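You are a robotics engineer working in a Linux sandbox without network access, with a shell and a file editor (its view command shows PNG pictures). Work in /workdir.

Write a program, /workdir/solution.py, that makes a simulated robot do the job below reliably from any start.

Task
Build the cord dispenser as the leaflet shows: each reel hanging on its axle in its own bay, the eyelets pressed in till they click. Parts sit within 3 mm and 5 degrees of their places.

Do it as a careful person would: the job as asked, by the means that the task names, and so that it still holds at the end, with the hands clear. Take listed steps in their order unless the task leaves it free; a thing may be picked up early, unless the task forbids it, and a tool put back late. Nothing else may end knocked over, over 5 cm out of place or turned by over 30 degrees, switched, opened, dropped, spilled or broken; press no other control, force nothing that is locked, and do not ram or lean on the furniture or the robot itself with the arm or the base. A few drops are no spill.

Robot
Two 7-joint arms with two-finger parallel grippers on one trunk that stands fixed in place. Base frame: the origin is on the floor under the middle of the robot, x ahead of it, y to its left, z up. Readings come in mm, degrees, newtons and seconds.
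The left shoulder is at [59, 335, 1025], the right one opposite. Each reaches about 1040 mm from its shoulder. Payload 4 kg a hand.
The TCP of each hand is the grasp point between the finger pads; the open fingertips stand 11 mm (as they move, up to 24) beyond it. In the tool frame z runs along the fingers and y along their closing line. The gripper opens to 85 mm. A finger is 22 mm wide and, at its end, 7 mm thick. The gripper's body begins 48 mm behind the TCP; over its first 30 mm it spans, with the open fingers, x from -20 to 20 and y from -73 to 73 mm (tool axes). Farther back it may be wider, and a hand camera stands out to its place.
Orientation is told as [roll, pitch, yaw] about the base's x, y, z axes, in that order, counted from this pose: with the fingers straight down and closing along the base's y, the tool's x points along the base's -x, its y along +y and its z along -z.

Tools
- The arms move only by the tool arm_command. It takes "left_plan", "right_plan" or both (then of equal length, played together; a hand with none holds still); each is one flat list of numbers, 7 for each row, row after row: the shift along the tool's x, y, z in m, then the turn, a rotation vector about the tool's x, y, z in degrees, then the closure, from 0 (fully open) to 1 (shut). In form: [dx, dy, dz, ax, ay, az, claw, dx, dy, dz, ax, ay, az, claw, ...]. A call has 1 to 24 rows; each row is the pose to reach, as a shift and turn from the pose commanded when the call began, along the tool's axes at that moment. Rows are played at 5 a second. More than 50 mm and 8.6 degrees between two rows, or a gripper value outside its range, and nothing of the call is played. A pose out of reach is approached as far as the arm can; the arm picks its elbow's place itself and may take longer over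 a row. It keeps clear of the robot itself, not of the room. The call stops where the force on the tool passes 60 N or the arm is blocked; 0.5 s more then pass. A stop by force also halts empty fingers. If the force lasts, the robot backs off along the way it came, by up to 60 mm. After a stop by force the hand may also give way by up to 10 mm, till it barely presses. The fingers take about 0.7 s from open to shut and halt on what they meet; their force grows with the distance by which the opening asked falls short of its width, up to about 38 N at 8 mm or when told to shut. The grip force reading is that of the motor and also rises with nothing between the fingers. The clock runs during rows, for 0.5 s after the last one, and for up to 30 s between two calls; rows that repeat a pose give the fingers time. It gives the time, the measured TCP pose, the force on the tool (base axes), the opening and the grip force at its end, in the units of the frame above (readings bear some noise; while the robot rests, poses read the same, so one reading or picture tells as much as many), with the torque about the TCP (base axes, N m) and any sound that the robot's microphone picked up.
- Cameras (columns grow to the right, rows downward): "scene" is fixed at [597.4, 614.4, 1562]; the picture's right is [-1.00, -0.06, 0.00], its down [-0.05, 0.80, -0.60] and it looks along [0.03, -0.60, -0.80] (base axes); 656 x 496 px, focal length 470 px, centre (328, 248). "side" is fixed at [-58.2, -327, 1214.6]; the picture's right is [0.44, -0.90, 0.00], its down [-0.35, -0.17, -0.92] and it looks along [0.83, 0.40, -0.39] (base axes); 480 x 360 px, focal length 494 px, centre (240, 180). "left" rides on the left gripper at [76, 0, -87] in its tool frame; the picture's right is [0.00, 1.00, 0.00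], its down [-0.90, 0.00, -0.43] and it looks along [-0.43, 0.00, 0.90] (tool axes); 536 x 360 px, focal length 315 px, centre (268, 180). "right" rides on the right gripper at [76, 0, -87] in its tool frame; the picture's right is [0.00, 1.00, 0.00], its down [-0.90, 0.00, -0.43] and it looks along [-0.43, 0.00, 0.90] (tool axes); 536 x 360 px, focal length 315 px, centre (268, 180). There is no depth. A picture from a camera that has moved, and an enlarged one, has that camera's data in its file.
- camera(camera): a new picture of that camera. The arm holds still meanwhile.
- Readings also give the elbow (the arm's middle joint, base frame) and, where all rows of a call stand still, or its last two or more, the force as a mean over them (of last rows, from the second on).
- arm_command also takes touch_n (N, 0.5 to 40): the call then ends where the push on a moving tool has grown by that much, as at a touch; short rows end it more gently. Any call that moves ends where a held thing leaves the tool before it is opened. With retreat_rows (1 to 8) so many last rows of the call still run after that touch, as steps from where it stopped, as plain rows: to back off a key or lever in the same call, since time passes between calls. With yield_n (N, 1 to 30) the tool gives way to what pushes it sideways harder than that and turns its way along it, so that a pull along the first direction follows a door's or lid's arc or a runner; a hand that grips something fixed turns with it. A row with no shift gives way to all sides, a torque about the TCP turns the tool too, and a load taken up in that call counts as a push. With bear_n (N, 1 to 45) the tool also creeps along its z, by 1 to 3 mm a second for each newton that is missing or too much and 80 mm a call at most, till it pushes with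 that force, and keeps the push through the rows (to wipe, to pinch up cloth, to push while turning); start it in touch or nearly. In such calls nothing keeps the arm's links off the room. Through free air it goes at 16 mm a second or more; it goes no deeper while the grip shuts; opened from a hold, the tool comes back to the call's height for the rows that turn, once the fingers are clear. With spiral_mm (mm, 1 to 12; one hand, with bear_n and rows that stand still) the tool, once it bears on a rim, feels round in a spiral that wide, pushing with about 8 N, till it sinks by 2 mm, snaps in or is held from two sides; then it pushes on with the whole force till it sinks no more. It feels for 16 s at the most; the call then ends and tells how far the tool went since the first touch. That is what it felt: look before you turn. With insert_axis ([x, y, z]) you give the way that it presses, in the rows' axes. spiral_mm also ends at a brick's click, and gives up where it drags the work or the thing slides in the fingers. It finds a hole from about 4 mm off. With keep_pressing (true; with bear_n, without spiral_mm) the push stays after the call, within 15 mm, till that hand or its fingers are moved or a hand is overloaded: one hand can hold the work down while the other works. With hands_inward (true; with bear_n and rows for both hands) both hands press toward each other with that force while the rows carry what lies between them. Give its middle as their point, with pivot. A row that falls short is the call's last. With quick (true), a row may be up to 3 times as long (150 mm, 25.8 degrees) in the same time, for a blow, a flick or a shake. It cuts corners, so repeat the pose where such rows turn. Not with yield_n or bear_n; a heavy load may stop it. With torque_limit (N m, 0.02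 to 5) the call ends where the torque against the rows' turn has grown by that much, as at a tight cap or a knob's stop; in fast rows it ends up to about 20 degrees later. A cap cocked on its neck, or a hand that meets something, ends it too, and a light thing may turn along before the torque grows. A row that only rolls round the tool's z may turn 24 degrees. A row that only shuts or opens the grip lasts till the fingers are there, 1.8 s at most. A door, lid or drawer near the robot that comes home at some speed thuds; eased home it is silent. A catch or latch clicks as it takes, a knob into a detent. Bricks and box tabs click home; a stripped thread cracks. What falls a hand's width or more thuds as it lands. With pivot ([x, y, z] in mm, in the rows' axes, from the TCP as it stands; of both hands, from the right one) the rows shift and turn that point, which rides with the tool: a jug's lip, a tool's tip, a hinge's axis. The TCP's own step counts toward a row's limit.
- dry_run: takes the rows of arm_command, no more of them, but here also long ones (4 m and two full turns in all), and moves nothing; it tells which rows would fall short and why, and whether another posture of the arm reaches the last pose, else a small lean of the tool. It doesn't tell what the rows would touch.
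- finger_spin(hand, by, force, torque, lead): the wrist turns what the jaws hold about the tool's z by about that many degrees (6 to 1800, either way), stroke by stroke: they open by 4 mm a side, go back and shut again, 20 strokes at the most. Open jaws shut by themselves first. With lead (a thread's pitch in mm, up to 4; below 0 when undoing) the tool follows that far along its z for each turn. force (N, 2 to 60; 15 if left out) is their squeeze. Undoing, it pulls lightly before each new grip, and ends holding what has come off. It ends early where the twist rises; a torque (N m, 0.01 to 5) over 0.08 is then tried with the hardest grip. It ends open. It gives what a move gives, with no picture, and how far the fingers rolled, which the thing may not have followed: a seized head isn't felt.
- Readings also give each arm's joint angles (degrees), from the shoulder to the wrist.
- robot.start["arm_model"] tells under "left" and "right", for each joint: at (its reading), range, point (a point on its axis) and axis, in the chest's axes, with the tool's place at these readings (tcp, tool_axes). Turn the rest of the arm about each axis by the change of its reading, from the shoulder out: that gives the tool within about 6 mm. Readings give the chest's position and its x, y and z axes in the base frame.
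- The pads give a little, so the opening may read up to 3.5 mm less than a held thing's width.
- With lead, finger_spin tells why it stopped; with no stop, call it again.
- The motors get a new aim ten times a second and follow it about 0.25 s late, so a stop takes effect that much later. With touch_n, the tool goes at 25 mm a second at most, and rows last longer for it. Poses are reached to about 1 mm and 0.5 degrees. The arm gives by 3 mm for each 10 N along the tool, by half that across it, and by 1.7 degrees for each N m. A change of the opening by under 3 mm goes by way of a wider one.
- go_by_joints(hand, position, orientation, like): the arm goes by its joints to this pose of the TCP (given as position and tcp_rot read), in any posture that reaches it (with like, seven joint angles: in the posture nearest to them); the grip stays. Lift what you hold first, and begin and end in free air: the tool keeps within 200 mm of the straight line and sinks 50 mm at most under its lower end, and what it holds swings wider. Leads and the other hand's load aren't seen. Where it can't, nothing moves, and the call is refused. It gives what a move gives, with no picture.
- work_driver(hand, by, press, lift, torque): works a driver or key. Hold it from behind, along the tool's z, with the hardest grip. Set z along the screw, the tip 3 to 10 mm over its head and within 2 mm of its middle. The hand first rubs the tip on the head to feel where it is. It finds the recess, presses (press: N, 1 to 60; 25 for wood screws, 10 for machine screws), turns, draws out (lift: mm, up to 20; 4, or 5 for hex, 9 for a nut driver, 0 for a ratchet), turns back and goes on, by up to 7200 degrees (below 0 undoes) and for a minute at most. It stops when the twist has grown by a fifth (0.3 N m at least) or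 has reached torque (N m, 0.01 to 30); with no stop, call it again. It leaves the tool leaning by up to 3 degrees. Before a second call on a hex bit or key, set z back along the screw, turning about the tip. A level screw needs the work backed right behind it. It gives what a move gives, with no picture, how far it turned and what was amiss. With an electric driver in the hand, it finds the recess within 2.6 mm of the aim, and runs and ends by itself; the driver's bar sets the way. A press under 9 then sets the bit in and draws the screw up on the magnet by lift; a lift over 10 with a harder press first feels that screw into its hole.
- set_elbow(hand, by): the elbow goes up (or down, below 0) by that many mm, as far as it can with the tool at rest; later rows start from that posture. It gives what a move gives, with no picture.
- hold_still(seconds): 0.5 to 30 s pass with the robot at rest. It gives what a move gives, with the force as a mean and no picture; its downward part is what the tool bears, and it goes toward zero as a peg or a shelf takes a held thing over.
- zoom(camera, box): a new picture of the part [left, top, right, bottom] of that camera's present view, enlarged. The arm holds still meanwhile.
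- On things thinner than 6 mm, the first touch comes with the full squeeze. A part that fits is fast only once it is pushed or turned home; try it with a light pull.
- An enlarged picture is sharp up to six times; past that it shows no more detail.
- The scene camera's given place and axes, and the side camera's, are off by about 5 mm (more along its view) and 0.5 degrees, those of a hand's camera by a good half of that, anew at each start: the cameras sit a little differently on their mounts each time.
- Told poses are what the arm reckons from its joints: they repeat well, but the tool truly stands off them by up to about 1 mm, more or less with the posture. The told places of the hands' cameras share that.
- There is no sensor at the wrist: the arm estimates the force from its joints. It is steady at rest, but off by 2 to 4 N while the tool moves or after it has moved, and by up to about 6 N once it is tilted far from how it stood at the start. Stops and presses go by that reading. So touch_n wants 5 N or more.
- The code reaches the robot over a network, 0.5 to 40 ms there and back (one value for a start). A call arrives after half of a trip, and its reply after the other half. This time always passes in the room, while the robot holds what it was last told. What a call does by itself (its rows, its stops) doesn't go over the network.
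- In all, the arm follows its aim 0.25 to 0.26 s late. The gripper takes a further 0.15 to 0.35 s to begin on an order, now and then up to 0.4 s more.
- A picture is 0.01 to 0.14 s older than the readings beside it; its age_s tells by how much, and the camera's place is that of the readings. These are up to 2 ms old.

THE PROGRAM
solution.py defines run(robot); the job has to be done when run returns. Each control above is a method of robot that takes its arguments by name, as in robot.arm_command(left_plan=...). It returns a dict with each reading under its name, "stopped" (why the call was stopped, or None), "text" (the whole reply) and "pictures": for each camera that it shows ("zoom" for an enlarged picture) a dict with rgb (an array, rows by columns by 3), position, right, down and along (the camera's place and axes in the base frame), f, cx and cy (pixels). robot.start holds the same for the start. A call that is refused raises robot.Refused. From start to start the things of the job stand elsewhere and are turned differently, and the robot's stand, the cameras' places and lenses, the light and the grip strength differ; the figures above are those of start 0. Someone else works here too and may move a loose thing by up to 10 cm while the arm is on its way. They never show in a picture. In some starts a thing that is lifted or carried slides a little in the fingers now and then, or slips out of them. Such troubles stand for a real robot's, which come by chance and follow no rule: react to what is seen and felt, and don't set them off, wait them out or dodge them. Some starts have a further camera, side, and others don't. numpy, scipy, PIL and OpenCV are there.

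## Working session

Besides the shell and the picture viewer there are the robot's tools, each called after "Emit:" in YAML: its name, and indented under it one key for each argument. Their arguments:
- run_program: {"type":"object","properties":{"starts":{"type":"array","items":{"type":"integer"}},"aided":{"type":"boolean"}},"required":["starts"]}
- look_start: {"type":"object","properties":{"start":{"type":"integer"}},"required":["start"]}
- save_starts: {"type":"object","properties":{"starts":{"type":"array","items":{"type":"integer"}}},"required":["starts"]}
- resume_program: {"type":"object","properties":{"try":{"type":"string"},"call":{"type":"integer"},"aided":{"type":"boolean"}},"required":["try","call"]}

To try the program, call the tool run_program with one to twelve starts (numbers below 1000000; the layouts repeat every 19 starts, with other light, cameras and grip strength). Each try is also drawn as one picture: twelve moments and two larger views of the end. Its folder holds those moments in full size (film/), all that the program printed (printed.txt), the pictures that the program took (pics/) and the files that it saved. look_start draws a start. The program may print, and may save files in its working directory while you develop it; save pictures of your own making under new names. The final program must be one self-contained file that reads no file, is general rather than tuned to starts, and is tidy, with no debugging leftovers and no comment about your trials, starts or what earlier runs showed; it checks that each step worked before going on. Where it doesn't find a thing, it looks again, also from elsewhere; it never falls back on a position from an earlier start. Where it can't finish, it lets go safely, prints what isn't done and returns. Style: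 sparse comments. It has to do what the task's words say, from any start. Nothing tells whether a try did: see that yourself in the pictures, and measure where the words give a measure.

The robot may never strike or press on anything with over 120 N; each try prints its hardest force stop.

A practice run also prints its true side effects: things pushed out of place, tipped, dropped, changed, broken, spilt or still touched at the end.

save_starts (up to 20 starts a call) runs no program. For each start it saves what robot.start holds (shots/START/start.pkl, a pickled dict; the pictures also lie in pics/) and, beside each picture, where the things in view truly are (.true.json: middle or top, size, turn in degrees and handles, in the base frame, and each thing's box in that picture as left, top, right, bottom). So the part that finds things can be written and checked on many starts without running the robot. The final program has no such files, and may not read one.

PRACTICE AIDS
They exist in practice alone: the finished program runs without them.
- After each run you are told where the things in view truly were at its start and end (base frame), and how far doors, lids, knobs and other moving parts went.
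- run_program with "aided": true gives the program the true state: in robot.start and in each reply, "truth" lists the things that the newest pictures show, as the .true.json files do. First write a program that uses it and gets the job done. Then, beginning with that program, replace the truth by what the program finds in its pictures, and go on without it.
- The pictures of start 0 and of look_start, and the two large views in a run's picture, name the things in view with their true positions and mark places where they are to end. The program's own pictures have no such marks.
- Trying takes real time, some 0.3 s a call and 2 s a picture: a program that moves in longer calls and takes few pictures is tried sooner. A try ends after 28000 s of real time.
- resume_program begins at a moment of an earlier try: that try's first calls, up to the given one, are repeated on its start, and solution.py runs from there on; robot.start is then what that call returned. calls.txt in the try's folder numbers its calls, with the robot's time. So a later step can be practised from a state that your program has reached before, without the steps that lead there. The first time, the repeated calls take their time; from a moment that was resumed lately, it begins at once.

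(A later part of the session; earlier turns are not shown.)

View /workdir/pics/a.png

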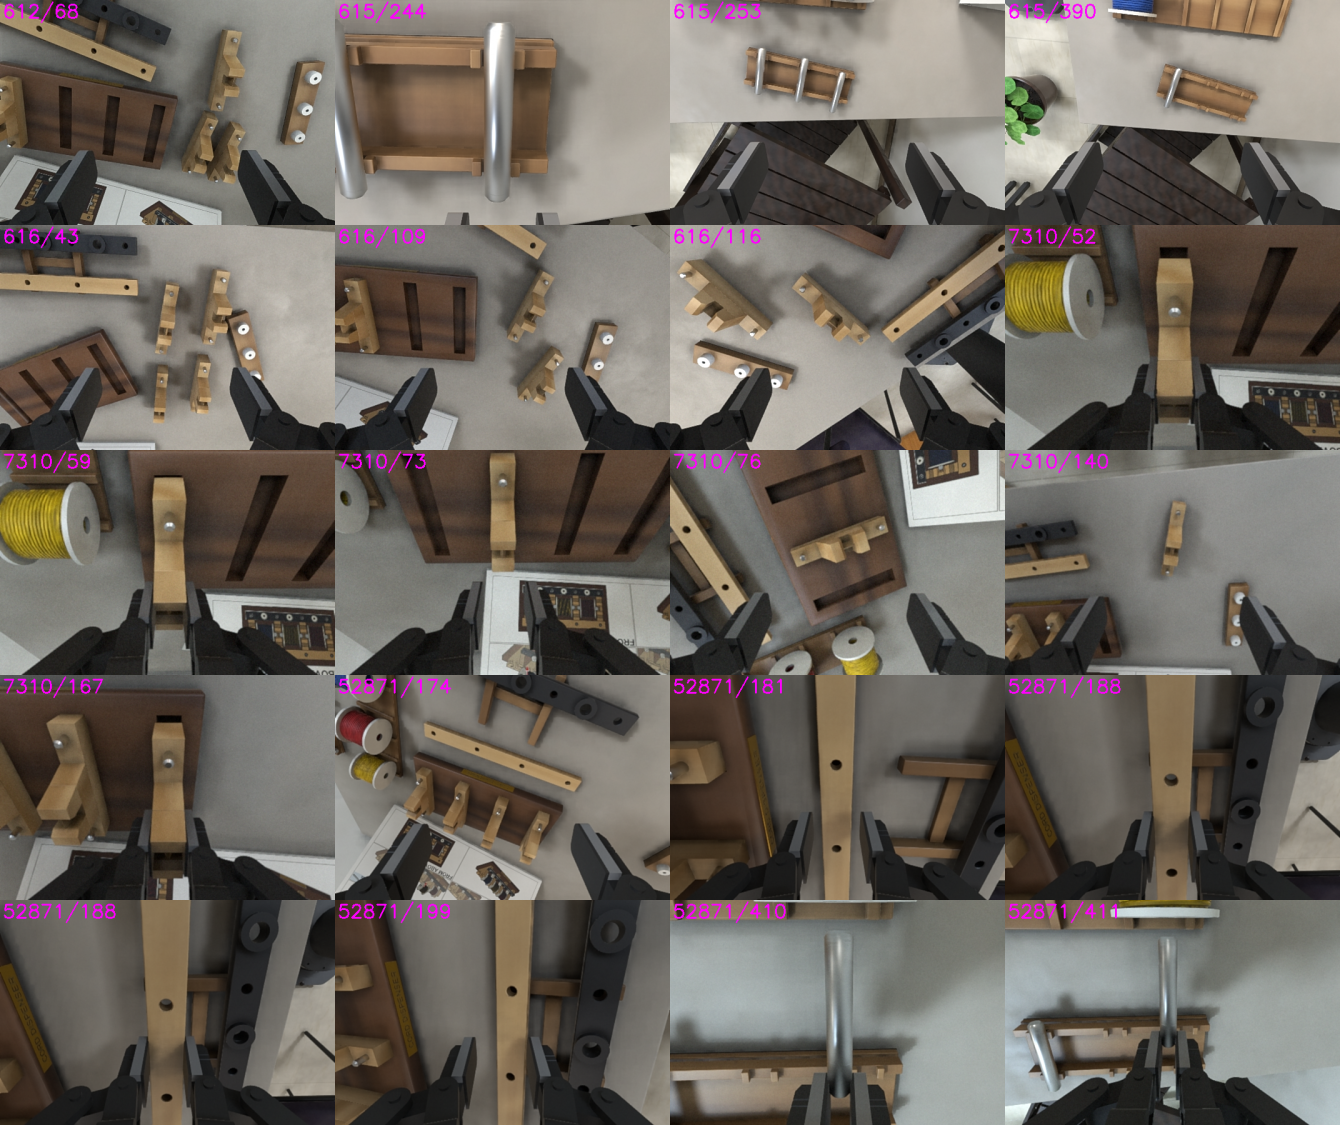

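Emit:
run_program:
  starts: [700,701,702,703,704,705,706,1234,9876,45678,123456,654321]

```text
start 700: the program ran to its end; ended at 556 s after 410 calls; force stops 0; side effects: none; picture: runs/038_start700/film.png
truly, at the start (base frame, mm): dispenser base middle [732.0, 32.0, 750.0], turned -88.0 degrees; side cheek middle [593.0, 228.0, 775.0], turned -90.0 degrees; side cheek middle [610.0, 285.0, 775.0], turned -93.0 degrees; side cheek middle [727.0, 192.0, 775.0], turned -87.0 degrees; side cheek middle [825.0, 279.0, 775.0], turned -120.0 degrees; steel axle middle [628.0, -291.0, 761.0], turned 171.0 degrees; red reel middle [712.0, -165.0, 776.0], turned -173.0 degrees; steel axle middle [683.0, -300.0, 761.0], turned 171.0 degrees; yellow reel middle [796.0, -155.0, 776.0], turned -173.0 degrees; steel axle middle [737.0, -309.0, 761.0], turned 171.0 degrees; blue reel middle [628.0, -175.0, 776.0], turned -173.0 degrees; guide rail middle [568.0, 41.0, 759.0], turned -87.0 degrees; tie rail middle [622.0, 44.0, 757.0], turned -87.0 degrees; cord eyelet middle [586.0, 335.0, 755.0], turned -80.0 degrees; cord eyelet middle [635.0, 344.0, 755.0], turned -80.0 degrees; cord eyelet middle [685.0, 353.0, 755.0], turned -80.0 degrees
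truly, at the end (base frame, mm): dispenser base middle [732.0, 32.0, 750.0], turned -88.0 degrees; side cheek middle [731.0, 66.0, 783.0], turned -88.0 degrees; side cheek middle [733.0, -3.0, 783.0], turned -88.0 degrees; side cheek middle [736.0, -73.0, 783.0], turned -88.0 degrees; side cheek middle [728.0, 137.0, 783.0], turned -88.0 degrees; steel axle middle [735.0, -38.0, 804.0], turned -178.0 degrees; red reel middle [730.0, 101.0, 803.0], turned -178.0 degrees; steel axle middle [733.0, 32.0, 804.0], turned -178.0 degrees; yellow reel middle [733.0, 31.0, 803.0], turned -177.0 degrees; steel axle middle [730.0, 101.0, 804.0], turned -178.0 degrees; blue reel middle [735.0, -38.0, 803.0], turned -179.0 degrees; guide rail middle [687.0, 30.0, 785.0], turned -88.0 degrees; tie rail middle [777.0, 34.0, 783.0], turned -88.0 degrees; cord eyelet middle [684.0, 99.0, 793.0], turned -81.0 degrees; cord eyelet middle [689.0, -40.0, 793.0], turned -93.0 degrees; cord eyelet middle [687.0, 30.0, 793.0], turned -96.0 degrees

start 701: the program ran to its end; ended at 574 s after 419 calls; force stops 0; side effects: none; picture: runs/038_start701/film.png
truly, at the start (base frame, mm): dispenser base middle [735.0, 35.0, 750.0], turned -81.0 degrees; side cheek middle [583.0, 229.0, 775.0], turned -86.0 degrees; side cheek middle [598.0, 272.0, 775.0], turned -90.0 degrees; side cheek middle [758.0, 218.0, 775.0], turned -96.0 degrees; side cheek middle [746.0, 269.0, 775.0], turned -84.0 degrees; steel axle middle [575.0, -313.0, 761.0], turned -154.0 degrees; red reel middle [642.0, -179.0, 776.0], turned 179.0 degrees; steel axle middle [624.0, -289.0, 761.0], turned -154.0 degrees; yellow reel middle [727.0, -181.0, 776.0], turned 179.0 degrees; steel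 axle middle [674.0, -265.0, 761.0], turned -154.0 degrees; blue reel middle [557.0, -177.0, 776.0], turned 179.0 degrees; guide rail middle [525.0, -1.0, 759.0], turned -90.0 degrees; tie rail middle [579.0, -1.0, 757.0], turned -90.0 degrees; cord eyelet middle [721.0, 331.0, 755.0], turned -76.0 degrees; cord eyelet middle [769.0, 343.0, 755.0], turned -76.0 degrees; cord eyelet middle [817.0, 355.0, 755.0], turned -76.0 degrees
truly, at the end (base frame, mm): dispenser base middle [735.0, 35.0, 750.0], turned -81.0 degrees; side cheek middle [752.0, -68.0, 783.0], turned -81.0 degrees; side cheek middle [740.0, 1.0, 783.0], turned -81.0 degrees; side cheek middle [718.0, 139.0, 783.0], turned -81.0 degrees; side cheek middle [729.0, 70.0, 783.0], turned -81.0 degrees; steel axle middle [746.0, -32.0, 804.0], turned -171.0 degrees; red reel middle [723.0, 105.0, 803.0], turned -171.0 degrees; steel axle middle [734.0, 36.0, 804.0], turned -171.0 degrees; yellow reel middle [735.0, 36.0, 803.0], turned 9.0 degrees; blue reel middle [746.0, -33.0, 803.0], turned -171.0 degrees; guide rail middle [690.0, 29.0, 785.0], turned -81.0 degrees; tie rail middle [779.0, 43.0, 783.0], turned -81.0 degrees; cord eyelet middle [701.0, -41.0, 793.0], turned -122.0 degrees; cord eyelet middle [690.0, 29.0, 793.0], turned -104.0 degrees; cord eyelet middle [678.0, 98.0, 793.0], turned -113.0 degrees; axle rest middle [624.0, -289.0, 750.0], turned -64.0 degrees

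start 702: the program ran to its end; ended at 547 s after 404 calls; force stops 0; side effects: none; picture: runs/038_start702/film.png
truly, at the start (base frame, mm): dispenser base middle [750.0, 25.0, 750.0], turned -102.0 degrees; side cheek middle [618.0, 210.0, 775.0], turned -87.0 degrees; side cheek middle [625.0, 262.0, 775.0], turned -93.0 degrees; side cheek middle [778.0, 217.0, 775.0], turned -88.0 degrees; side cheek middle [767.0, 264.0, 775.0], turned -85.0 degrees; steel axle middle [578.0, -302.0, 761.0], turned -175.0 degrees; red reel middle [686.0, -177.0, 776.0], turned -174.0 degrees; steel axle middle [632.0, -297.0, 761.0], turned -175.0 degrees; yellow reel middle [771.0, -168.0, 776.0], turned -174.0 degrees; steel axle middle [687.0, -293.0, 761.0], turned -175.0 degrees; blue reel middle [602.0, -186.0, 776.0], turned -174.0 degrees; guide rail middle [558.0, 22.0, 759.0], turned -92.0 degrees; tie rail middle [612.0, 20.0, 757.0], turned -92.0 degrees; cord eyelet middle [578.0, 333.0, 755.0], turned -82.0 degrees; cord eyelet middle [628.0, 340.0, 755.0], turned -82.0 degrees; cord eyelet middle [677.0, 347.0, 755.0], turned -82.0 degrees
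truly, at the end (base frame, mm): dispenser base middle [750.0, 25.0, 750.0], turned -102.0 degrees; side cheek middle [742.0, -10.0, 783.0], turned -102.0 degrees; side cheek middle [728.0, -78.0, 783.0], turned -102.0 degrees; side cheek middle [757.0, 59.0, 783.0], turned -102.0 degrees; side cheek middle [771.0, 127.0, 783.0], turned -102.0 degrees; steel axle middle [735.0, -44.0, 804.0], turned -12.0 degrees; red reel middle [764.0, 92.0, 803.0], turned 168.0 degrees; yellow reel middle [749.0, 25.0, 803.0], turned 168.0 degrees; steel axle middle [763.0, 92.0, 804.0], turned -12.0 degrees; blue reel middle [734.0, -44.0, 803.0], turned 168.0 degrees; guide rail middle [705.0, 33.0, 785.0], turned -102.0 degrees; tie rail middle [794.0, 15.0, 783.0], turned -102.0 degrees; cord eyelet middle [691.0, -35.0, 793.0], turned -87.0 degrees; cord eyelet middle [720.0, 102.0, 793.0], turned -88.0 degrees; cord eyelet middle [705.0, 33.0, 793.0], turned -109.0 degrees; eyelet block middle [628.0, 340.0, 747.0], turned -82.0 degrees

start 703: the program ran to its end; ended at 585 s after 423 calls; force stops 0; side effects: none; picture: runs/038_start703/film.png
truly, at the start (base frame, mm): dispenser base middle [717.0, 20.0, 750.0], turned -87.0 degrees; side cheek middle [617.0, 215.0, 775.0], turned -102.0 degrees; side cheek middle [611.0, 274.0, 775.0], turned -87.0 degrees; side cheek middle [861.0, 216.0, 775.0], turned -83.0 degrees; side cheek middle [864.0, 268.0, 775.0], turned -96.0 degrees; steel axle middle [623.0, -275.0, 761.0], turned -176.0 degrees; red reel middle [638.0, -178.0, 776.0], turned -177.0 degrees; steel axle middle [678.0, -271.0, 761.0], turned -176.0 degrees; yellow reel middle [722.0, -173.0, 776.0], turned -177.0 degrees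; steel axle middle [733.0, -267.0, 761.0], turned -176.0 degrees; blue reel middle [553.0, -183.0, 776.0], turned -177.0 degrees; guide rail middle [528.0, 57.0, 759.0], turned -94.0 degrees; tie rail middle [582.0, 53.0, 757.0], turned -94.0 degrees; cord eyelet middle [649.0, 411.0, 755.0], turned -115.0 degrees; cord eyelet middle [695.0, 391.0, 755.0], turned -115.0 degrees; cord eyelet middle [740.0, 370.0, 755.0], turned -115.0 degrees
truly, at the end (base frame, mm): dispenser base middle [718.0, 20.0, 750.0], turned -87.0 degrees; side cheek middle [716.0, 55.0, 783.0], turned -87.0 degrees; side cheek middle [719.0, -15.0, 783.0], turned -87.0 degrees; side cheek middle [722.0, -85.0, 783.0], turned -87.0 degrees; side cheek middle [713.0, 125.0, 783.0], turned -87.0 degrees; steel axle middle [721.0, -49.0, 804.0], turned -177.0 degrees; red reel middle [714.0, 88.0, 803.0], turned -177.0 degrees; steel axle middle [717.0, 21.0, 804.0], turned 2.0 degrees; yellow reel middle [717.0, 20.0, 803.0], turned -178.0 degrees; steel axle middle [715.0, 89.0, 804.0], turned -177.0 degrees; blue reel middle [721.0, -50.0, 803.0], turned -177.0 degrees; guide rail middle [672.0, 18.0, 785.0], turned -87.0 degrees; tie rail middle [763.0, 23.0, 783.0], turned -87.0 degrees; cord eyelet middle [675.0, -52.0, 793.0], turned -134.0 degrees; cord eyelet middle [672.0, 18.0, 793.0], turned -139.0 degrees; cord eyelet middle [669.0, 87.0, 793.0], turned -139.0 degrees

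start 704: the program ran to its end; ended at 603 s after 432 calls; force stops 0; side effects: none; picture: runs/038_start704/film.png
truly, at the start (base frame, mm): dispenser base middle [757.0, 37.0, 750.0], turned -98.0 degrees; side cheek middle [598.0, 184.0, 775.0], turned -70.0 degrees; side cheek middle [578.0, 269.0, 775.0], turned -91.0 degrees; side cheek middle [737.0, 216.0, 775.0], turned -98.0 degrees; side cheek middle [770.0, 281.0, 775.0], turned -96.0 degrees; steel axle middle [677.0, -274.0, 761.0], turned 169.0 degrees; red reel middle [680.0, -179.0, 776.0], turned -177.0 degrees; steel axle middle [731.0, -285.0, 761.0], turned 169.0 degrees; yellow reel middle [765.0, -174.0, 776.0], turned -177.0 degrees; steel axle middle [785.0, -296.0, 761.0], turned 169.0 degrees; blue reel middle [595.0, -184.0, 776.0], turned -177.0 degrees; guide rail middle [545.0, 21.0, 759.0], turned -98.0 degrees; tie rail middle [599.0, 13.0, 757.0], turned -98.0 degrees; cord eyelet middle [665.0, 377.0, 755.0], turned -79.0 degrees; cord eyelet middle [714.0, 386.0, 755.0], turned -79.0 degrees; cord eyelet middle [764.0, 395.0, 755.0], turned -79.0 degrees
truly, at the end (base frame, mm): dispenser base middle [757.0, 37.0, 750.0], turned -98.0 degrees; side cheek middle [742.0, -67.0, 783.0], turned -98.0 degrees; side cheek middle [762.0, 71.0, 783.0], turned -98.0 degrees; side cheek middle [752.0, 2.0, 783.0], turned -98.0 degrees; side cheek middle [772.0, 141.0, 783.0], turned -98.0 degrees; red reel middle [767.0, 106.0, 803.0], turned 172.0 degrees; yellow reel middle [757.0, 37.0, 803.0], turned 172.0 degrees; steel axle middle [747.0, -33.0, 804.0], turned 172.0 degrees; blue reel middle [747.0, -33.0, 803.0], turned -8.0 degrees; guide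 rail middle [712.0, 43.0, 785.0], turned -98.0 degrees; tie rail middle [802.0, 31.0, 783.0], turned -98.0 degrees; cord eyelet middle [712.0, 43.0, 793.0], turned -110.0 degrees; cord eyelet middle [702.0, -27.0, 793.0], turned -114.0 degrees; cord eyelet middle [722.0, 112.0, 793.0], turned -104.0 degrees; eyelet block middle [714.0, 386.0, 747.0], turned -79.0 degrees

start 705: the program ran to its end; ended at 652 s after 454 calls; force stops 0; side effects: none; picture: runs/038_start705/film.png
truly, at the start (base frame, mm): dispenser base middle [764.0, 43.0, 750.0], turned -94.0 degrees; side cheek middle [587.0, 190.0, 775.0], turned -89.0 degrees; side cheek middle [579.0, 257.0, 775.0], turned -88.0 degrees; side cheek middle [722.0, 218.0, 775.0], turned -83.0 degrees; side cheek middle [767.0, 276.0, 775.0], turned -95.0 degrees; steel axle middle [609.0, -301.0, 761.0], turned -166.0 degrees; red reel middle [721.0, -160.0, 776.0], turned -172.0 degrees; steel axle middle [663.0, -288.0, 761.0], turned -166.0 degrees; yellow reel middle [805.0, -148.0, 776.0], turned -172.0 degrees; steel axle middle [716.0, -275.0, 761.0], turned -166.0 degrees; blue reel middle [637.0, -172.0, 776.0], turned -172.0 degrees; guide rail middle [564.0, 38.0, 759.0], turned -99.0 degrees; tie rail middle [617.0, 29.0, 757.0], turned -99.0 degrees; cord eyelet middle [602.0, 377.0, 755.0], turned -111.0 degrees; cord eyelet middle [648.0, 359.0, 755.0], turned -111.0 degrees; cord eyelet middle [695.0, 341.0, 755.0], turned -111.0 degrees
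truly, at the end (base frame, mm): dispenser base middle [765.0, 43.0, 750.0], turned -94.0 degrees; side cheek middle [757.0, -62.0, 783.0], turned -94.0 degrees; side cheek middle [772.0, 148.0, 783.0], turned -94.0 degrees; side cheek middle [767.0, 78.0, 783.0], turned -94.0 degrees; side cheek middle [762.0, 8.0, 783.0], turned -94.0 degrees; steel axle middle [759.0, -27.0, 804.0], turned 176.0 degrees; red reel middle [770.0, 113.0, 803.0], turned 176.0 degrees; yellow reel middle [764.0, 43.0, 803.0], turned 176.0 degrees; blue reel middle [760.0, -26.0, 803.0], turned -4.0 degrees; guide rail middle [719.0, 46.0, 785.0], turned -94.0 degrees; tie rail middle [809.0, 40.0, 783.0], turned -94.0 degrees; cord eyelet middle [719.0, 46.0, 793.0], turned -117.0 degrees; cord eyelet middle [714.0, -24.0, 793.0], turned -146.0 degrees; cord eyelet middle [724.0, 116.0, 793.0], turned -115.0 degrees; eyelet block middle [648.0, 359.0, 747.0], turned -111.0 degrees; axle rest middle [663.0, -288.0, 750.0], turned -76.0 degrees

start 706: the program ran to its end; ended at 584 s after 427 calls; force stops 0; side effects: none; picture: runs/038_start706/film.png
truly, at the start (base frame, mm): dispenser base middle [730.0, 45.0, 750.0], turned -94.0 degrees; side cheek middle [599.0, 229.0, 775.0], turned -92.0 degrees; side cheek middle [583.0, 288.0, 775.0], turned -94.0 degrees; side cheek middle [758.0, 216.0, 775.0], turned -79.0 degrees; side cheek middle [820.0, 288.0, 775.0], turned -84.0 degrees; steel axle middle [632.0, -304.0, 761.0], turned -169.0 degrees; red reel middle [625.0, -174.0, 776.0], turned -173.0 degrees; steel axle middle [686.0, -294.0, 761.0], turned -169.0 degrees; yellow reel middle [710.0, -163.0, 776.0], turned -173.0 degrees;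 steel axle middle [740.0, -283.0, 761.0], turned -169.0 degrees; blue reel middle [541.0, -184.0, 776.0], turned -173.0 degrees; guide rail middle [532.0, 53.0, 759.0], turned -83.0 degrees; tie rail middle [586.0, 60.0, 757.0], turned -83.0 degrees; cord eyelet middle [670.0, 399.0, 755.0], turned -124.0 degrees; cord eyelet middle [712.0, 371.0, 755.0], turned -124.0 degrees; cord eyelet middle [753.0, 343.0, 755.0], turned -124.0 degrees
truly, at the end (base frame, mm): dispenser base middle [730.0, 45.0, 750.0], turned -94.0 degrees; side cheek middle [733.0, 80.0, 783.0], turned -94.0 degrees; side cheek middle [727.0, 10.0, 783.0], turned -94.0 degrees; side cheek middle [722.0, -59.0, 783.0], turned -94.0 degrees; side cheek middle [738.0, 150.0, 783.0], turned -94.0 degrees; steel axle middle [725.0, -25.0, 804.0], turned 175.0 degrees; red reel middle [735.0, 115.0, 803.0], turned 176.0 degrees; steel axle middle [730.0, 46.0, 804.0], turned 175.0 degrees; yellow reel middle [730.0, 46.0, 803.0], turned 175.0 degrees; steel axle middle [735.0, 115.0, 804.0], turned 176.0 degrees; blue reel middle [725.0, -25.0, 803.0], turned 175.0 degrees; guide rail middle [685.0, 49.0, 785.0], turned -95.0 degrees; tie rail middle [775.0, 42.0, 783.0], turned -94.0 degrees; cord eyelet middle [679.0, -21.0, 793.0], turned -156.0 degrees; cord eyelet middle [685.0, 49.0, 793.0], turned -153.0 degrees; cord eyelet middle [690.0, 118.0, 793.0], turned -141.0 degrees

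start 1234: the program ran to its end; ended at 932 s after 623 calls; force stops 0; side effects: none; picture: runs/038_start1234/film.png
truly, at the start (base frame, mm): dispenser base middle [750.0, 25.0, 750.0], turned -102.0 degrees; side cheek middle [618.0, 210.0, 775.0], turned -87.0 degrees; side cheek middle [625.0, 262.0, 775.0], turned -93.0 degrees; side cheek middle [778.0, 217.0, 775.0], turned -88.0 degrees; side cheek middle [767.0, 264.0, 775.0], turned -85.0 degrees; steel axle middle [578.0, -302.0, 761.0], turned -175.0 degrees; red reel middle [686.0, -177.0, 776.0], turned -174.0 degrees; steel axle middle [632.0, -297.0, 761.0], turned -175.0 degrees; yellow reel middle [771.0, -168.0, 776.0], turned -174.0 degrees; steel axle middle [687.0, -293.0, 761.0], turned -175.0 degrees; blue reel middle [602.0, -186.0, 776.0], turned -174.0 degrees; guide rail middle [558.0, 22.0, 759.0], turned -92.0 degrees; tie rail middle [612.0, 20.0, 757.0], turned -92.0 degrees; cord eyelet middle [578.0, 333.0, 755.0], turned -82.0 degrees; cord eyelet middle [628.0, 340.0, 755.0], turned -82.0 degrees; cord eyelet middle [677.0, 347.0, 755.0], turned -82.0 degrees
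truly, at the end (base frame, mm): dispenser base middle [750.0, 25.0, 750.0], turned -102.0 degrees; side cheek middle [728.0, -78.0, 783.0], turned -102.0 degrees; side cheek middle [743.0, -10.0, 783.0], turned -102.0 degrees; side cheek middle [757.0, 59.0, 783.0], turned -102.0 degrees; side cheek middle [772.0, 127.0, 783.0], turned -102.0 degrees; steel axle middle [750.0, 25.0, 804.0], turned 168.0 degrees; red reel middle [764.0, 93.0, 803.0], turned 168.0 degrees; steel axle middle [735.0, -44.0, 804.0], turned -12.0 degrees; yellow reel middle [750.0, 25.0, 803.0], turned 168.0 degrees; steel axle middle [764.0, 93.0, 804.0], turned 168.0 degrees; blue reel middle [735.0, -44.0, 803.0], turned 168.0 degrees; guide rail middle [705.0, 33.0, 785.0], turned -102.0 degrees; tie rail middle [794.0, 15.0, 783.0], turned 78.0 degrees; cord eyelet middle [720.0, 102.0, 793.0], turned -75.0 degrees; cord eyelet middle [705.0, 33.0, 793.0], turned -99.0 degrees; cord eyelet middle [691.0, -35.0, 793.0], turned -98.0 degrees

start 9876: the program ran to its end; ended at 998 s after 575 calls; force stops 0; side effects: cd axle2 on the floor; picture: runs/038_start9876/film.png
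truly, at the start (base frame, mm): dispenser base middle [733.0, 43.0, 750.0], turned -89.0 degrees; side cheek middle [612.0, 214.0, 775.0], turned -86.0 degrees; side cheek middle [569.0, 278.0, 775.0], turned -84.0 degrees; side cheek middle [798.0, 222.0, 775.0], turned -96.0 degrees; side cheek middle [769.0, 287.0, 775.0], turned -85.0 degrees; steel axle middle [593.0, -280.0, 761.0], turned -153.0 degrees; red reel middle [618.0, -144.0, 776.0], turned 180.0 degrees; steel axle middle [642.0, -255.0, 761.0], turned -153.0 degrees; yellow reel middle [703.0, -145.0, 776.0], turned 180.0 degrees; steel axle middle [691.0, -230.0, 761.0], turned -153.0 degrees; blue reel middle [533.0, -144.0, 776.0], turned 180.0 degrees; guide rail middle [551.0, 58.0, 759.0], turned -88.0 degrees; tie rail middle [605.0, 60.0, 757.0], turned -88.0 degrees; cord eyelet middle [654.0, 354.0, 755.0], turned -87.0 degrees; cord eyelet middle [704.0, 356.0, 755.0], turned -87.0 degrees; cord eyelet middle [754.0, 358.0, 755.0], turned -87.0 degrees
truly, at the end (base frame, mm): dispenser base middle [733.0, 43.0, 750.0], turned -89.0 degrees; side cheek middle [734.0, 7.0, 783.0], turned -89.0 degrees; side cheek middle [732.0, 77.0, 783.0], turned -88.0 degrees; side cheek middle [730.0, 147.0, 783.0], turned -88.0 degrees; side cheek middle [735.0, -63.0, 783.0], turned -89.0 degrees; red reel middle [731.0, 112.0, 803.0], turned -179.0 degrees; steel axle middle [732.0, 112.0, 804.0], turned -179.0 degrees; yellow reel middle [733.0, 42.0, 803.0], turned -179.0 degrees; steel axle middle [348.0, -260.0, 5.0], turned 100.0 degrees; blue reel middle [534.0, -144.0, 776.0], turned 180.0 degrees; guide rail middle [687.0, 41.0, 785.0], turned -89.0 degrees; tie rail middle [778.0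, 43.0, 783.0], turned -89.0 degrees; cord eyelet middle [686.0, 111.0, 793.0], turned -100.0 degrees; cord eyelet middle [687.0, 41.0, 793.0], turned -101.0 degrees; cord eyelet middle [689.0, -29.0, 793.0], turned -117.0 degrees; eyelet block middle [704.0, 356.0, 747.0], turned -87.0 degrees
Giving up: no axle is to be found. Not mounted: blue reel

start 45678: the program ran to its end; ended at 600 s after 435 calls; force stops 0; side effects: none; picture: runs/038_start45678/film.png
truly, at the start (base frame, mm): dispenser base middle [764.0, 43.0, 750.0], turned -94.0 degrees; side cheek middle [587.0, 190.0, 775.0], turned -89.0 degrees; side cheek middle [579.0, 257.0, 775.0], turned -88.0 degrees; side cheek middle [722.0, 218.0, 775.0], turned -83.0 degrees; side cheek middle [767.0, 276.0, 775.0], turned -95.0 degrees; steel axle middle [609.0, -301.0, 761.0], turned -166.0 degrees; red reel middle [721.0, -160.0, 776.0], turned -172.0 degrees; steel axle middle [663.0, -288.0, 761.0], turned -166.0 degrees; yellow reel middle [805.0, -148.0, 776.0], turned -172.0 degrees; steel axle middle [716.0, -275.0, 761.0], turned -166.0 degrees; blue reel middle [637.0, -172.0, 776.0], turned -172.0 degrees; guide rail middle [564.0, 38.0, 759.0], turned -99.0 degrees; tie rail middle [617.0, 29.0, 757.0], turned -99.0 degrees; cord eyelet middle [602.0, 377.0, 755.0], turned -111.0 degrees; cord eyelet middle [648.0, 359.0, 755.0], turned -111.0 degrees; cord eyelet middle [695.0, 341.0, 755.0], turned -111.0 degrees
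truly, at the end (base frame, mm): dispenser base middle [764.0, 43.0, 750.0], turned -94.0 degrees; side cheek middle [757.0, -62.0, 783.0], turned -94.0 degrees; side cheek middle [771.0, 147.0, 783.0], turned -94.0 degrees; side cheek middle [766.0, 78.0, 783.0], turned -93.0 degrees; side cheek middle [762.0, 8.0, 783.0], turned -93.0 degrees; steel axle middle [759.0, -26.0, 804.0], turned 176.0 degrees; red reel middle [768.0, 112.0, 803.0], turned 176.0 degrees; steel axle middle [763.0, 43.0, 804.0], turned 176.0 degrees; yellow reel middle [764.0, 42.0, 803.0], turned -4.0 degrees; steel axle middle [768.0, 112.0, 804.0], turned 176.0 degrees; blue reel middle [759.0, -27.0, 803.0], turned 176.0 degrees; guide rail middle [718.0, 45.0, 785.0], turned -94.0 degrees; tie rail middle [809.0, 40.0, 783.0], turned -94.0 degrees; cord eyelet middle [718.0, 45.0, 793.0], turned -119.0 degrees; cord eyelet middle [723.0, 115.0, 793.0], turned -109.0 degrees; cord eyelet middle [714.0, -25.0, 793.0], turned -155.0 degrees

start 123456: the program ran to its end; ended at 635 s after 447 calls; force stops 0; side effects: none; picture: runs/038_start123456/film.png
truly, at the start (base frame, mm): dispenser base middle [763.0, 15.0, 750.0], turned -88.0 degrees; side cheek middle [593.0, 188.0, 775.0], turned -84.0 degrees; side cheek middle [561.0, 248.0, 775.0], turned -101.0 degrees; side cheek middle [722.0, 180.0, 775.0], turned -92.0 degrees; side cheek middle [698.0, 258.0, 775.0], turned -117.0 degrees; steel axle middle [652.0, -303.0, 761.0], turned 175.0 degrees; red reel middle [669.0, -182.0, 776.0], turned 176.0 degrees; steel axle middle [707.0, -308.0, 761.0], turned 175.0 degrees; yellow reel middle [754.0, -187.0, 776.0], turned 176.0 degrees;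 steel axle middle [762.0, -312.0, 761.0], turned 175.0 degrees; blue reel middle [584.0, -176.0, 776.0], turned 176.0 degrees; guide rail middle [533.0, 21.0, 759.0], turned -91.0 degrees; tie rail middle [587.0, 20.0, 757.0], turned -91.0 degrees; cord eyelet middle [625.0, 337.0, 755.0], turned -89.0 degrees; cord eyelet middle [675.0, 338.0, 755.0], turned -89.0 degrees; cord eyelet middle [725.0, 339.0, 755.0], turned -89.0 degrees
truly, at the end (base frame, mm): dispenser base middle [764.0, 15.0, 750.0], turned -88.0 degrees; side cheek middle [767.0, -89.0, 783.0], turned -88.0 degrees; side cheek middle [762.0, 50.0, 783.0], turned -88.0 degrees; side cheek middle [765.0, -19.0, 783.0], turned -88.0 degrees; side cheek middle [759.0, 120.0, 783.0], turned 92.0 degrees; steel axle middle [766.0, -54.0, 804.0], turned -178.0 degrees; red reel middle [761.0, 85.0, 803.0], turned -178.0 degrees; steel axle middle [761.0, 85.0, 804.0], turned -178.0 degrees; yellow reel middle [763.0, 15.0, 803.0], turned 2.0 degrees; steel axle middle [763.0, 16.0, 804.0], turned -178.0 degrees; blue reel middle [766.0, -54.0, 803.0], turned -178.0 degrees; guide rail middle [718.0, 13.0, 785.0], turned -88.0 degrees; tie rail middle [808.0, 18.0, 783.0], turned -88.0 degrees; cord eyelet middle [715.0, 83.0, 793.0], turned -84.0 degrees; cord eyelet middle [721.0, -57.0, 793.0], turned -113.0 degrees; cord eyelet middle [718.0, 13.0, 793.0], turned -111.0 degrees

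start 654321: the program ran to its end; ended at 562 s after 409 calls; force stops 0; side effects: none; picture: runs/038_start654321/film.png
truly, at the start (base frame, mm): dispenser base middle [750.0, 25.0, 750.0], turned -102.0 degrees; side cheek middle [618.0, 210.0, 775.0], turned -87.0 degrees; side cheek middle [625.0, 262.0, 775.0], turned -93.0 degrees; side cheek middle [778.0, 217.0, 775.0], turned -88.0 degrees; side cheek middle [767.0, 264.0, 775.0], turned -85.0 degrees; steel axle middle [578.0, -302.0, 761.0], turned -175.0 degrees; red reel middle [686.0, -177.0, 776.0], turned -174.0 degrees; steel axle middle [632.0, -297.0, 761.0], turned -175.0 degrees; yellow reel middle [771.0, -168.0, 776.0], turned -174.0 degrees; steel axle middle [687.0, -293.0, 761.0], turned -175.0 degrees; blue reel middle [602.0, -186.0, 776.0], turned -174.0 degrees; guide rail middle [558.0, 22.0, 759.0], turned -92.0 degrees; tie rail middle [612.0, 20.0, 757.0], turned -92.0 degrees; cord eyelet middle [578.0, 333.0, 755.0], turned -82.0 degrees; cord eyelet middle [628.0, 340.0, 755.0], turned -82.0 degrees; cord eyelet middle [677.0, 347.0, 755.0], turned -82.0 degrees
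truly, at the end (base frame, mm): dispenser base middle [750.0, 25.0, 750.0], turned -102.0 degrees; side cheek middle [743.0, -10.0, 783.0], turned -102.0 degrees; side cheek middle [728.0, -78.0, 783.0], turned -102.0 degrees; side cheek middle [757.0, 59.0, 783.0], turned -102.0 degrees; side cheek middle [771.0, 127.0, 783.0], turned -102.0 degrees; steel axle middle [736.0, -44.0, 804.0], turned 168.0 degrees; red reel middle [764.0, 93.0, 803.0], turned 169.0 degrees; steel axle middle [750.0, 25.0, 804.0], turned 168.0 degrees; yellow reel middle [750.0, 25.0, 803.0], turned 168.0 degrees; steel axle middle [764.0, 94.0, 804.0], turned 168.0 degrees; blue reel middle [736.0, -44.0, 803.0], turned 168.0 degrees; guide rail middle [705.0, 34.0, 785.0], turned -102.0 degrees; tie rail middle [793.0, 15.0, 783.0], turned -102.0 degrees; cord eyelet middle [719.0, 102.0, 793.0], turned -79.0 degrees; cord eyelet middle [691.0, -35.0, 793.0], turned -91.0 degrees; cord eyelet middle [705.0, 34.0, 793.0], turned -108.0 degrees
```

```bash
cd /workdir; awk '{c=substr($4,1,1); if(c=="a")c="."; printf "%s", c; if(NR%100==0) printf " %d\n", NR}' runs/038_start9876/calls.txt; echo; cat runs/038_start9876/printed.txt; ls runs/038_start9876 runs/038_start9876/film; cmp solution.py /tmp/solution_v36.py && echo same
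```

```text
zzzz..c.c.c.c..c.c...z.....c.c.c......c....z.....c.c.c.......c....z.......c.c.c......c....z........c 100
.c.c......c....c.......c.c.c......c...c...c.......c.c.c......c....z.......cz.cz.cz.........z.......c 200
z.cz.cz.........z.........cz.cz.cz..........z.........c.cz.cz..cz...z......zc.....c...c.c.c.c.c..... 300
..z..................c.c.c....c....z......zc....c.c.c.c.c......z............c.c.c....c...z.......c.c 400
.cz.cz.cz.c.c.c.c.cz.cz.cz...c..c..c.c.c.c.c.c.cz.cz.cz..c..c..c.c.c.c.c.c..c..c..c.c.c.c.cz.cz.cz.. 500
c.c.cz.cz.cz..c..c..c.c.c.c.c.c..c..c..c.c.c.c.c.c.cz.cz.cz.cz.cz.cz..c..c.
Giving up: no axle is to be found. Not mounted: blue reel
runs/038_start9876:
calls.txt
film
film.png
pics
printed.txt
solution.py

runs/038_start9876/film:
00_0s.png
01_69s.png
02_93s.png
03_134s.png
04_170s.png
05_241s.png
06_298s.png
07_416s.png
08_514s.png
09_727s.png
10_856s.png
11_998s.png
same
```

```bash
cd /workdir; tail -n 90 runs/038_start9876/calls.txt | cut -c1-200; ls runs/038_start9876/pics | tail -50
```

```text
486 787.4 s arm_command
487 787.4 s camera
488 792.1 s arm_command
489 792.1 s camera
490 799.8 s arm_command
491 799.8 s camera
492 799.8 s zoom
493 802.7 s arm_command
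494 802.7 s camera
495 802.7 s zoom
496 805.5 s arm_command
497 805.6 s camera
498 805.6 s zoom
499 811.3 s arm_command
500 813.0 s arm_command
501 813.0 s camera
502 820.0 s arm_command
503 820.0 s camera
504 827.8 s arm_command
505 827.8 s camera
506 827.9 s zoom
507 830.8 s arm_command
508 830.8 s camera
509 830.8 s zoom
510 834.3 s arm_command
511 834.3 s camera
512 834.3 s zoom
513 839.2 s arm_command
514 841.3 s arm_command
515 841.4 s camera
516 847.9 s arm_command
517 848.6 s arm_command
518 848.6 s camera
519 853.7 s arm_command
520 856.3 s arm_command
521 856.3 s camera
522 863.9 s arm_command
523 864.0 s camera
524 867.4 s arm_command
525 867.4 s camera
526 872.0 s arm_command
527 872.0 s camera
528 881.9 s arm_command
529 881.9 s camera
530 889.0 s arm_command
531 889.0 s camera
532 898.7 s arm_command
533 901.0 s arm_command
534 901.0 s camera
535 908.0 s arm_command
536 908.7 s arm_command
537 908.7 s camera
538 913.8 s arm_command
539 916.4 s arm_command
540 916.4 s camera
541 924.0 s arm_command
542 924.0 s camera
543 927.6 s arm_command
544 927.6 s camera
545 932.2 s arm_command
546 932.2 s camera
547 941.7 s arm_command
548 941.7 s camera
549 948.6 s arm_command
550 948.6 s camera
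551 957.0 s arm_command
552 957.0 s camera
553 957.1 s zoom
554 960.3 s arm_command
555 960.3 s camera
556 960.4 s zoom
557 964.8 s arm_command
558 964.9 s camera
559 964.9 s zoom
560 970.1 s arm_command
561 970.1 s camera
562 970.2 s zoom
563 973.4 s arm_command
564 973.4 s camera
565 973.5 s zoom
566 977.9 s arm_command
567 977.9 s camera
568 978.0 s zoom
569 983.6 s arm_command
570 985.7 s arm_command
571 985.7 s camera
572 992.3 s arm_command
573 993.0 s arm_command
574 993.1 s camera
575 998.1 s arm_command
576_right.json
576_right.png
578_right.json
578_right.png
580_right.json
580_right.png
583_left.json
583_left.png
587_left.json
587_left.png
590_right.json
590_right.png
592_right.json
592_right.png
594_right.json
594_right.png
596_right.json
596_right.png
598_right.json
598_right.png
600_right.json
600_right.png
603_right.json
603_right.png
604_zoom.json
604_zoom.png
606_right.json
606_right.png
607_zoom.json
607_zoom.png
609_right.json
609_right.png
610_zoom.json
610_zoom.png
612_right.json
612_right.png
613_zoom.json
613_zoom.png
615_right.json
615_right.png
616_zoom.json
616_zoom.png
618_right.json
618_right.png
619_zoom.json
619_zoom.png
622_left.json
622_left.png
625_left.json
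625_left.png
```

View /workdir/runs/038_start9876/film.png

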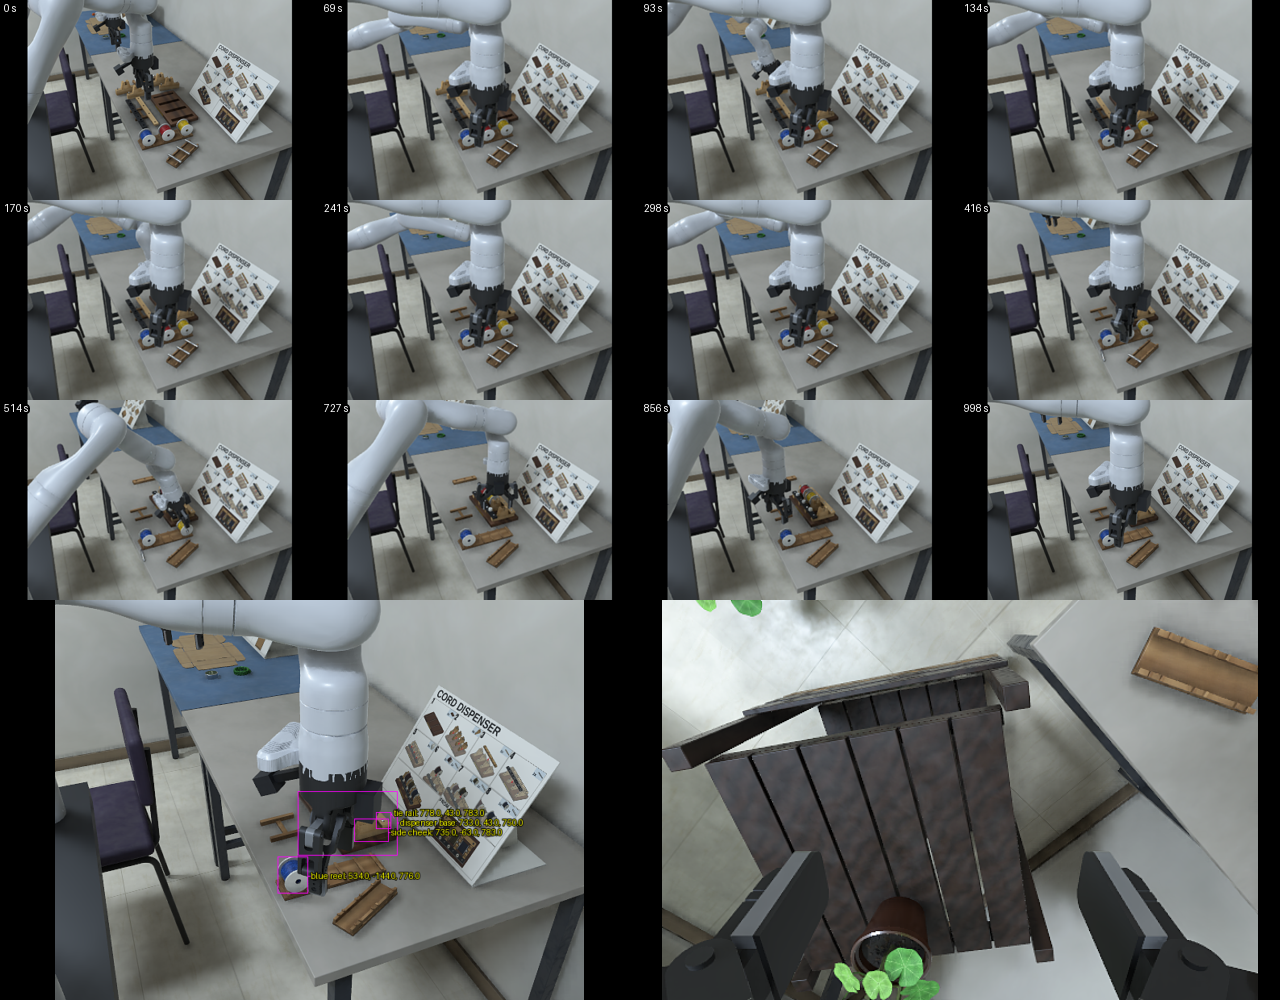

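```bash
cd /workdir; cat dev/pc.py | head -40; sed -n 270,410p runs/038_start9876/calls.txt | awk '{printf "%s:%s:%s ", $1,$2,substr($4,1,1)}'
```

```text
import sys,glob,cv2,os,numpy as np
run=sys.argv[1]
P=sorted({int(os.path.basename(f).split('_')[0]) for f in glob.glob(f'/workdir/runs/{run}/pics/*.png')})[1:]
C=[int(l.split()[0]) for l in open(f'/workdir/runs/{run}/calls.txt') if l.split()[3] in('camera','zoom')]
M=dict(zip(C,P));ks=[]
for a in sys.argv[2:]:
    lo,_,hi=a.partition('-'); ks+=[c for c in C if int(lo)<=c<=int(hi or lo)]
ims=[]
for k in ks:
    f=glob.glob(f'/workdir/runs/{run}/pics/{M[k]:03d}_*.png')[0];im=cv2.resize(cv2.imread(f),(536,360));cv2.putText(im,str(k),(4,24),0,.9,(255,0,255),2);ims.append(im)
cols=4 if len(ims)>9 else 3
S=np.zeros((360*((len(ims)+cols-1)//cols),536*cols,3),np.uint8)
for k,i in enumerate(ims): S[k//cols*360:k//cols*360+360,k%cols*536:k%cols*536+536]=i
f=1340/S.shape[1]
cv2.imwrite('/workdir/pics/a.png',cv2.resize(S,None,fx=f,fy=f,interpolation=cv2.INTER_AREA))
270:388.6:a 271:390.1:a 272:391.2:a 273:392.0:a 274:393.7:a 275:394.4:a 276:394.5:z 277:394.6:c 278:396.0:a 279:396.9:a 280:397.6:a 281:398.4:a 282:399.5:a 283:399.5:c 284:400.5:a 285:401.2:a 286:402.4:a 287:402.4:c 288:403.8:a 289:403.9:c 290:405.5:a 291:405.5:c 292:407.2:a 293:407.2:c 294:408.9:a 295:409.0:c 296:410.5:a 297:411.4:a 298:412.8:a 299:415.6:a 300:419.5:a 301:420.4:a 302:422.1:a 303:422.1:z 304:424.1:a 305:425.8:a 306:427.6:a 307:429.3:a 308:431.0:a 309:432.5:a 310:433.8:a 311:434.6:a 312:436.3:a 313:437.4:a 314:438.3:a 315:439.9:a 316:441.3:a 317:443.0:a 318:443.8:a 319:445.5:a 320:446.2:a 321:448.2:a 322:448.2:c 323:452.1:a 324:452.1:c 325:453.7:a 326:453.7:c 327:454.9:a 328:458.5:a 329:460.0:a 330:461.5:a 331:461.5:c 332:465.3:a 333:467.6:a 334:468.9:a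 335:470.1:a 336:470.1:z 337:471.9:a 338:473.4:a 339:474.5:a 340:475.3:a 341:477.4:a 342:478.1:a 343:478.2:z 344:478.3:c 345:479.5:a 346:480.4:a 347:481.2:a 348:482.3:a 349:482.3:c 350:483.8:a 351:483.8:c 352:485.4:a 353:485.4:c 354:487.1:a 355:487.1:c 356:488.8:a 357:488.8:c 358:490.6:a 359:491.5:a 360:493.0:a 361:496.9:a 362:497.6:a 363:499.6:a 364:499.6:z 365:501.6:a 366:503.3:a 367:505.0:a 368:506.7:a 369:509.0:a 370:510.5:a 371:511.8:a 372:512.5:a 373:514.2:a 374:515.4:a 375:517.2:a 376:520.2:a 377:520.2:c 378:523.7:a 379:523.7:c 380:525.4:a 381:525.4:c 382:526.7:a 383:530.2:a 384:531.8:a 385:533.3:a 386:533.3:c 387:537.8:a 388:539.1:a 389:540.8:a 390:540.9:z 391:542.4:a 392:544.0:a 393:545.1:a 394:547.2:a 395:548.0:a 396:550.1:a 397:552.2:a 398:552.2:c 399:557.6:a 400:557.6:c 401:562.7:a 402:562.7:c 403:562.7:z 404:567.6:a 405:567.7:c 406:567.7:z 407:570.6:a 408:570.6:c 409:570.6:z 410:581.8:a 
```

```bash
cd /workdir; python3 dev/pc.py 038_start9876 250-277; cp pics/a.png pics/a1.png; python3 dev/pc.py 038_start9876 320-343 376-430; cp pics/a.png pics/a2.png; python3 - <<'E'
import cv2,numpy as np
fs=['06_298s','07_416s','08_514s','09_727s']
ims=[cv2.imread(f'/workdir/runs/038_start9876/film/{f}.png') for f in fs]
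print(ims[0].shape)
h,w=ims[0].shape[:2]
c=[cv2.resize(i[int(h*.55):,int(w*.3):int(w*.75)],None,fx=2.2,fy=2.2,interpolation=cv2.INTER_CUBIC) for i in ims]
cv2.imwrite('/workdir/pics/a3.png',np.vstack([np.hstack(c[:2]),np.hstack(c[2:])]))
E
```

```text
(400, 640, 3)
```

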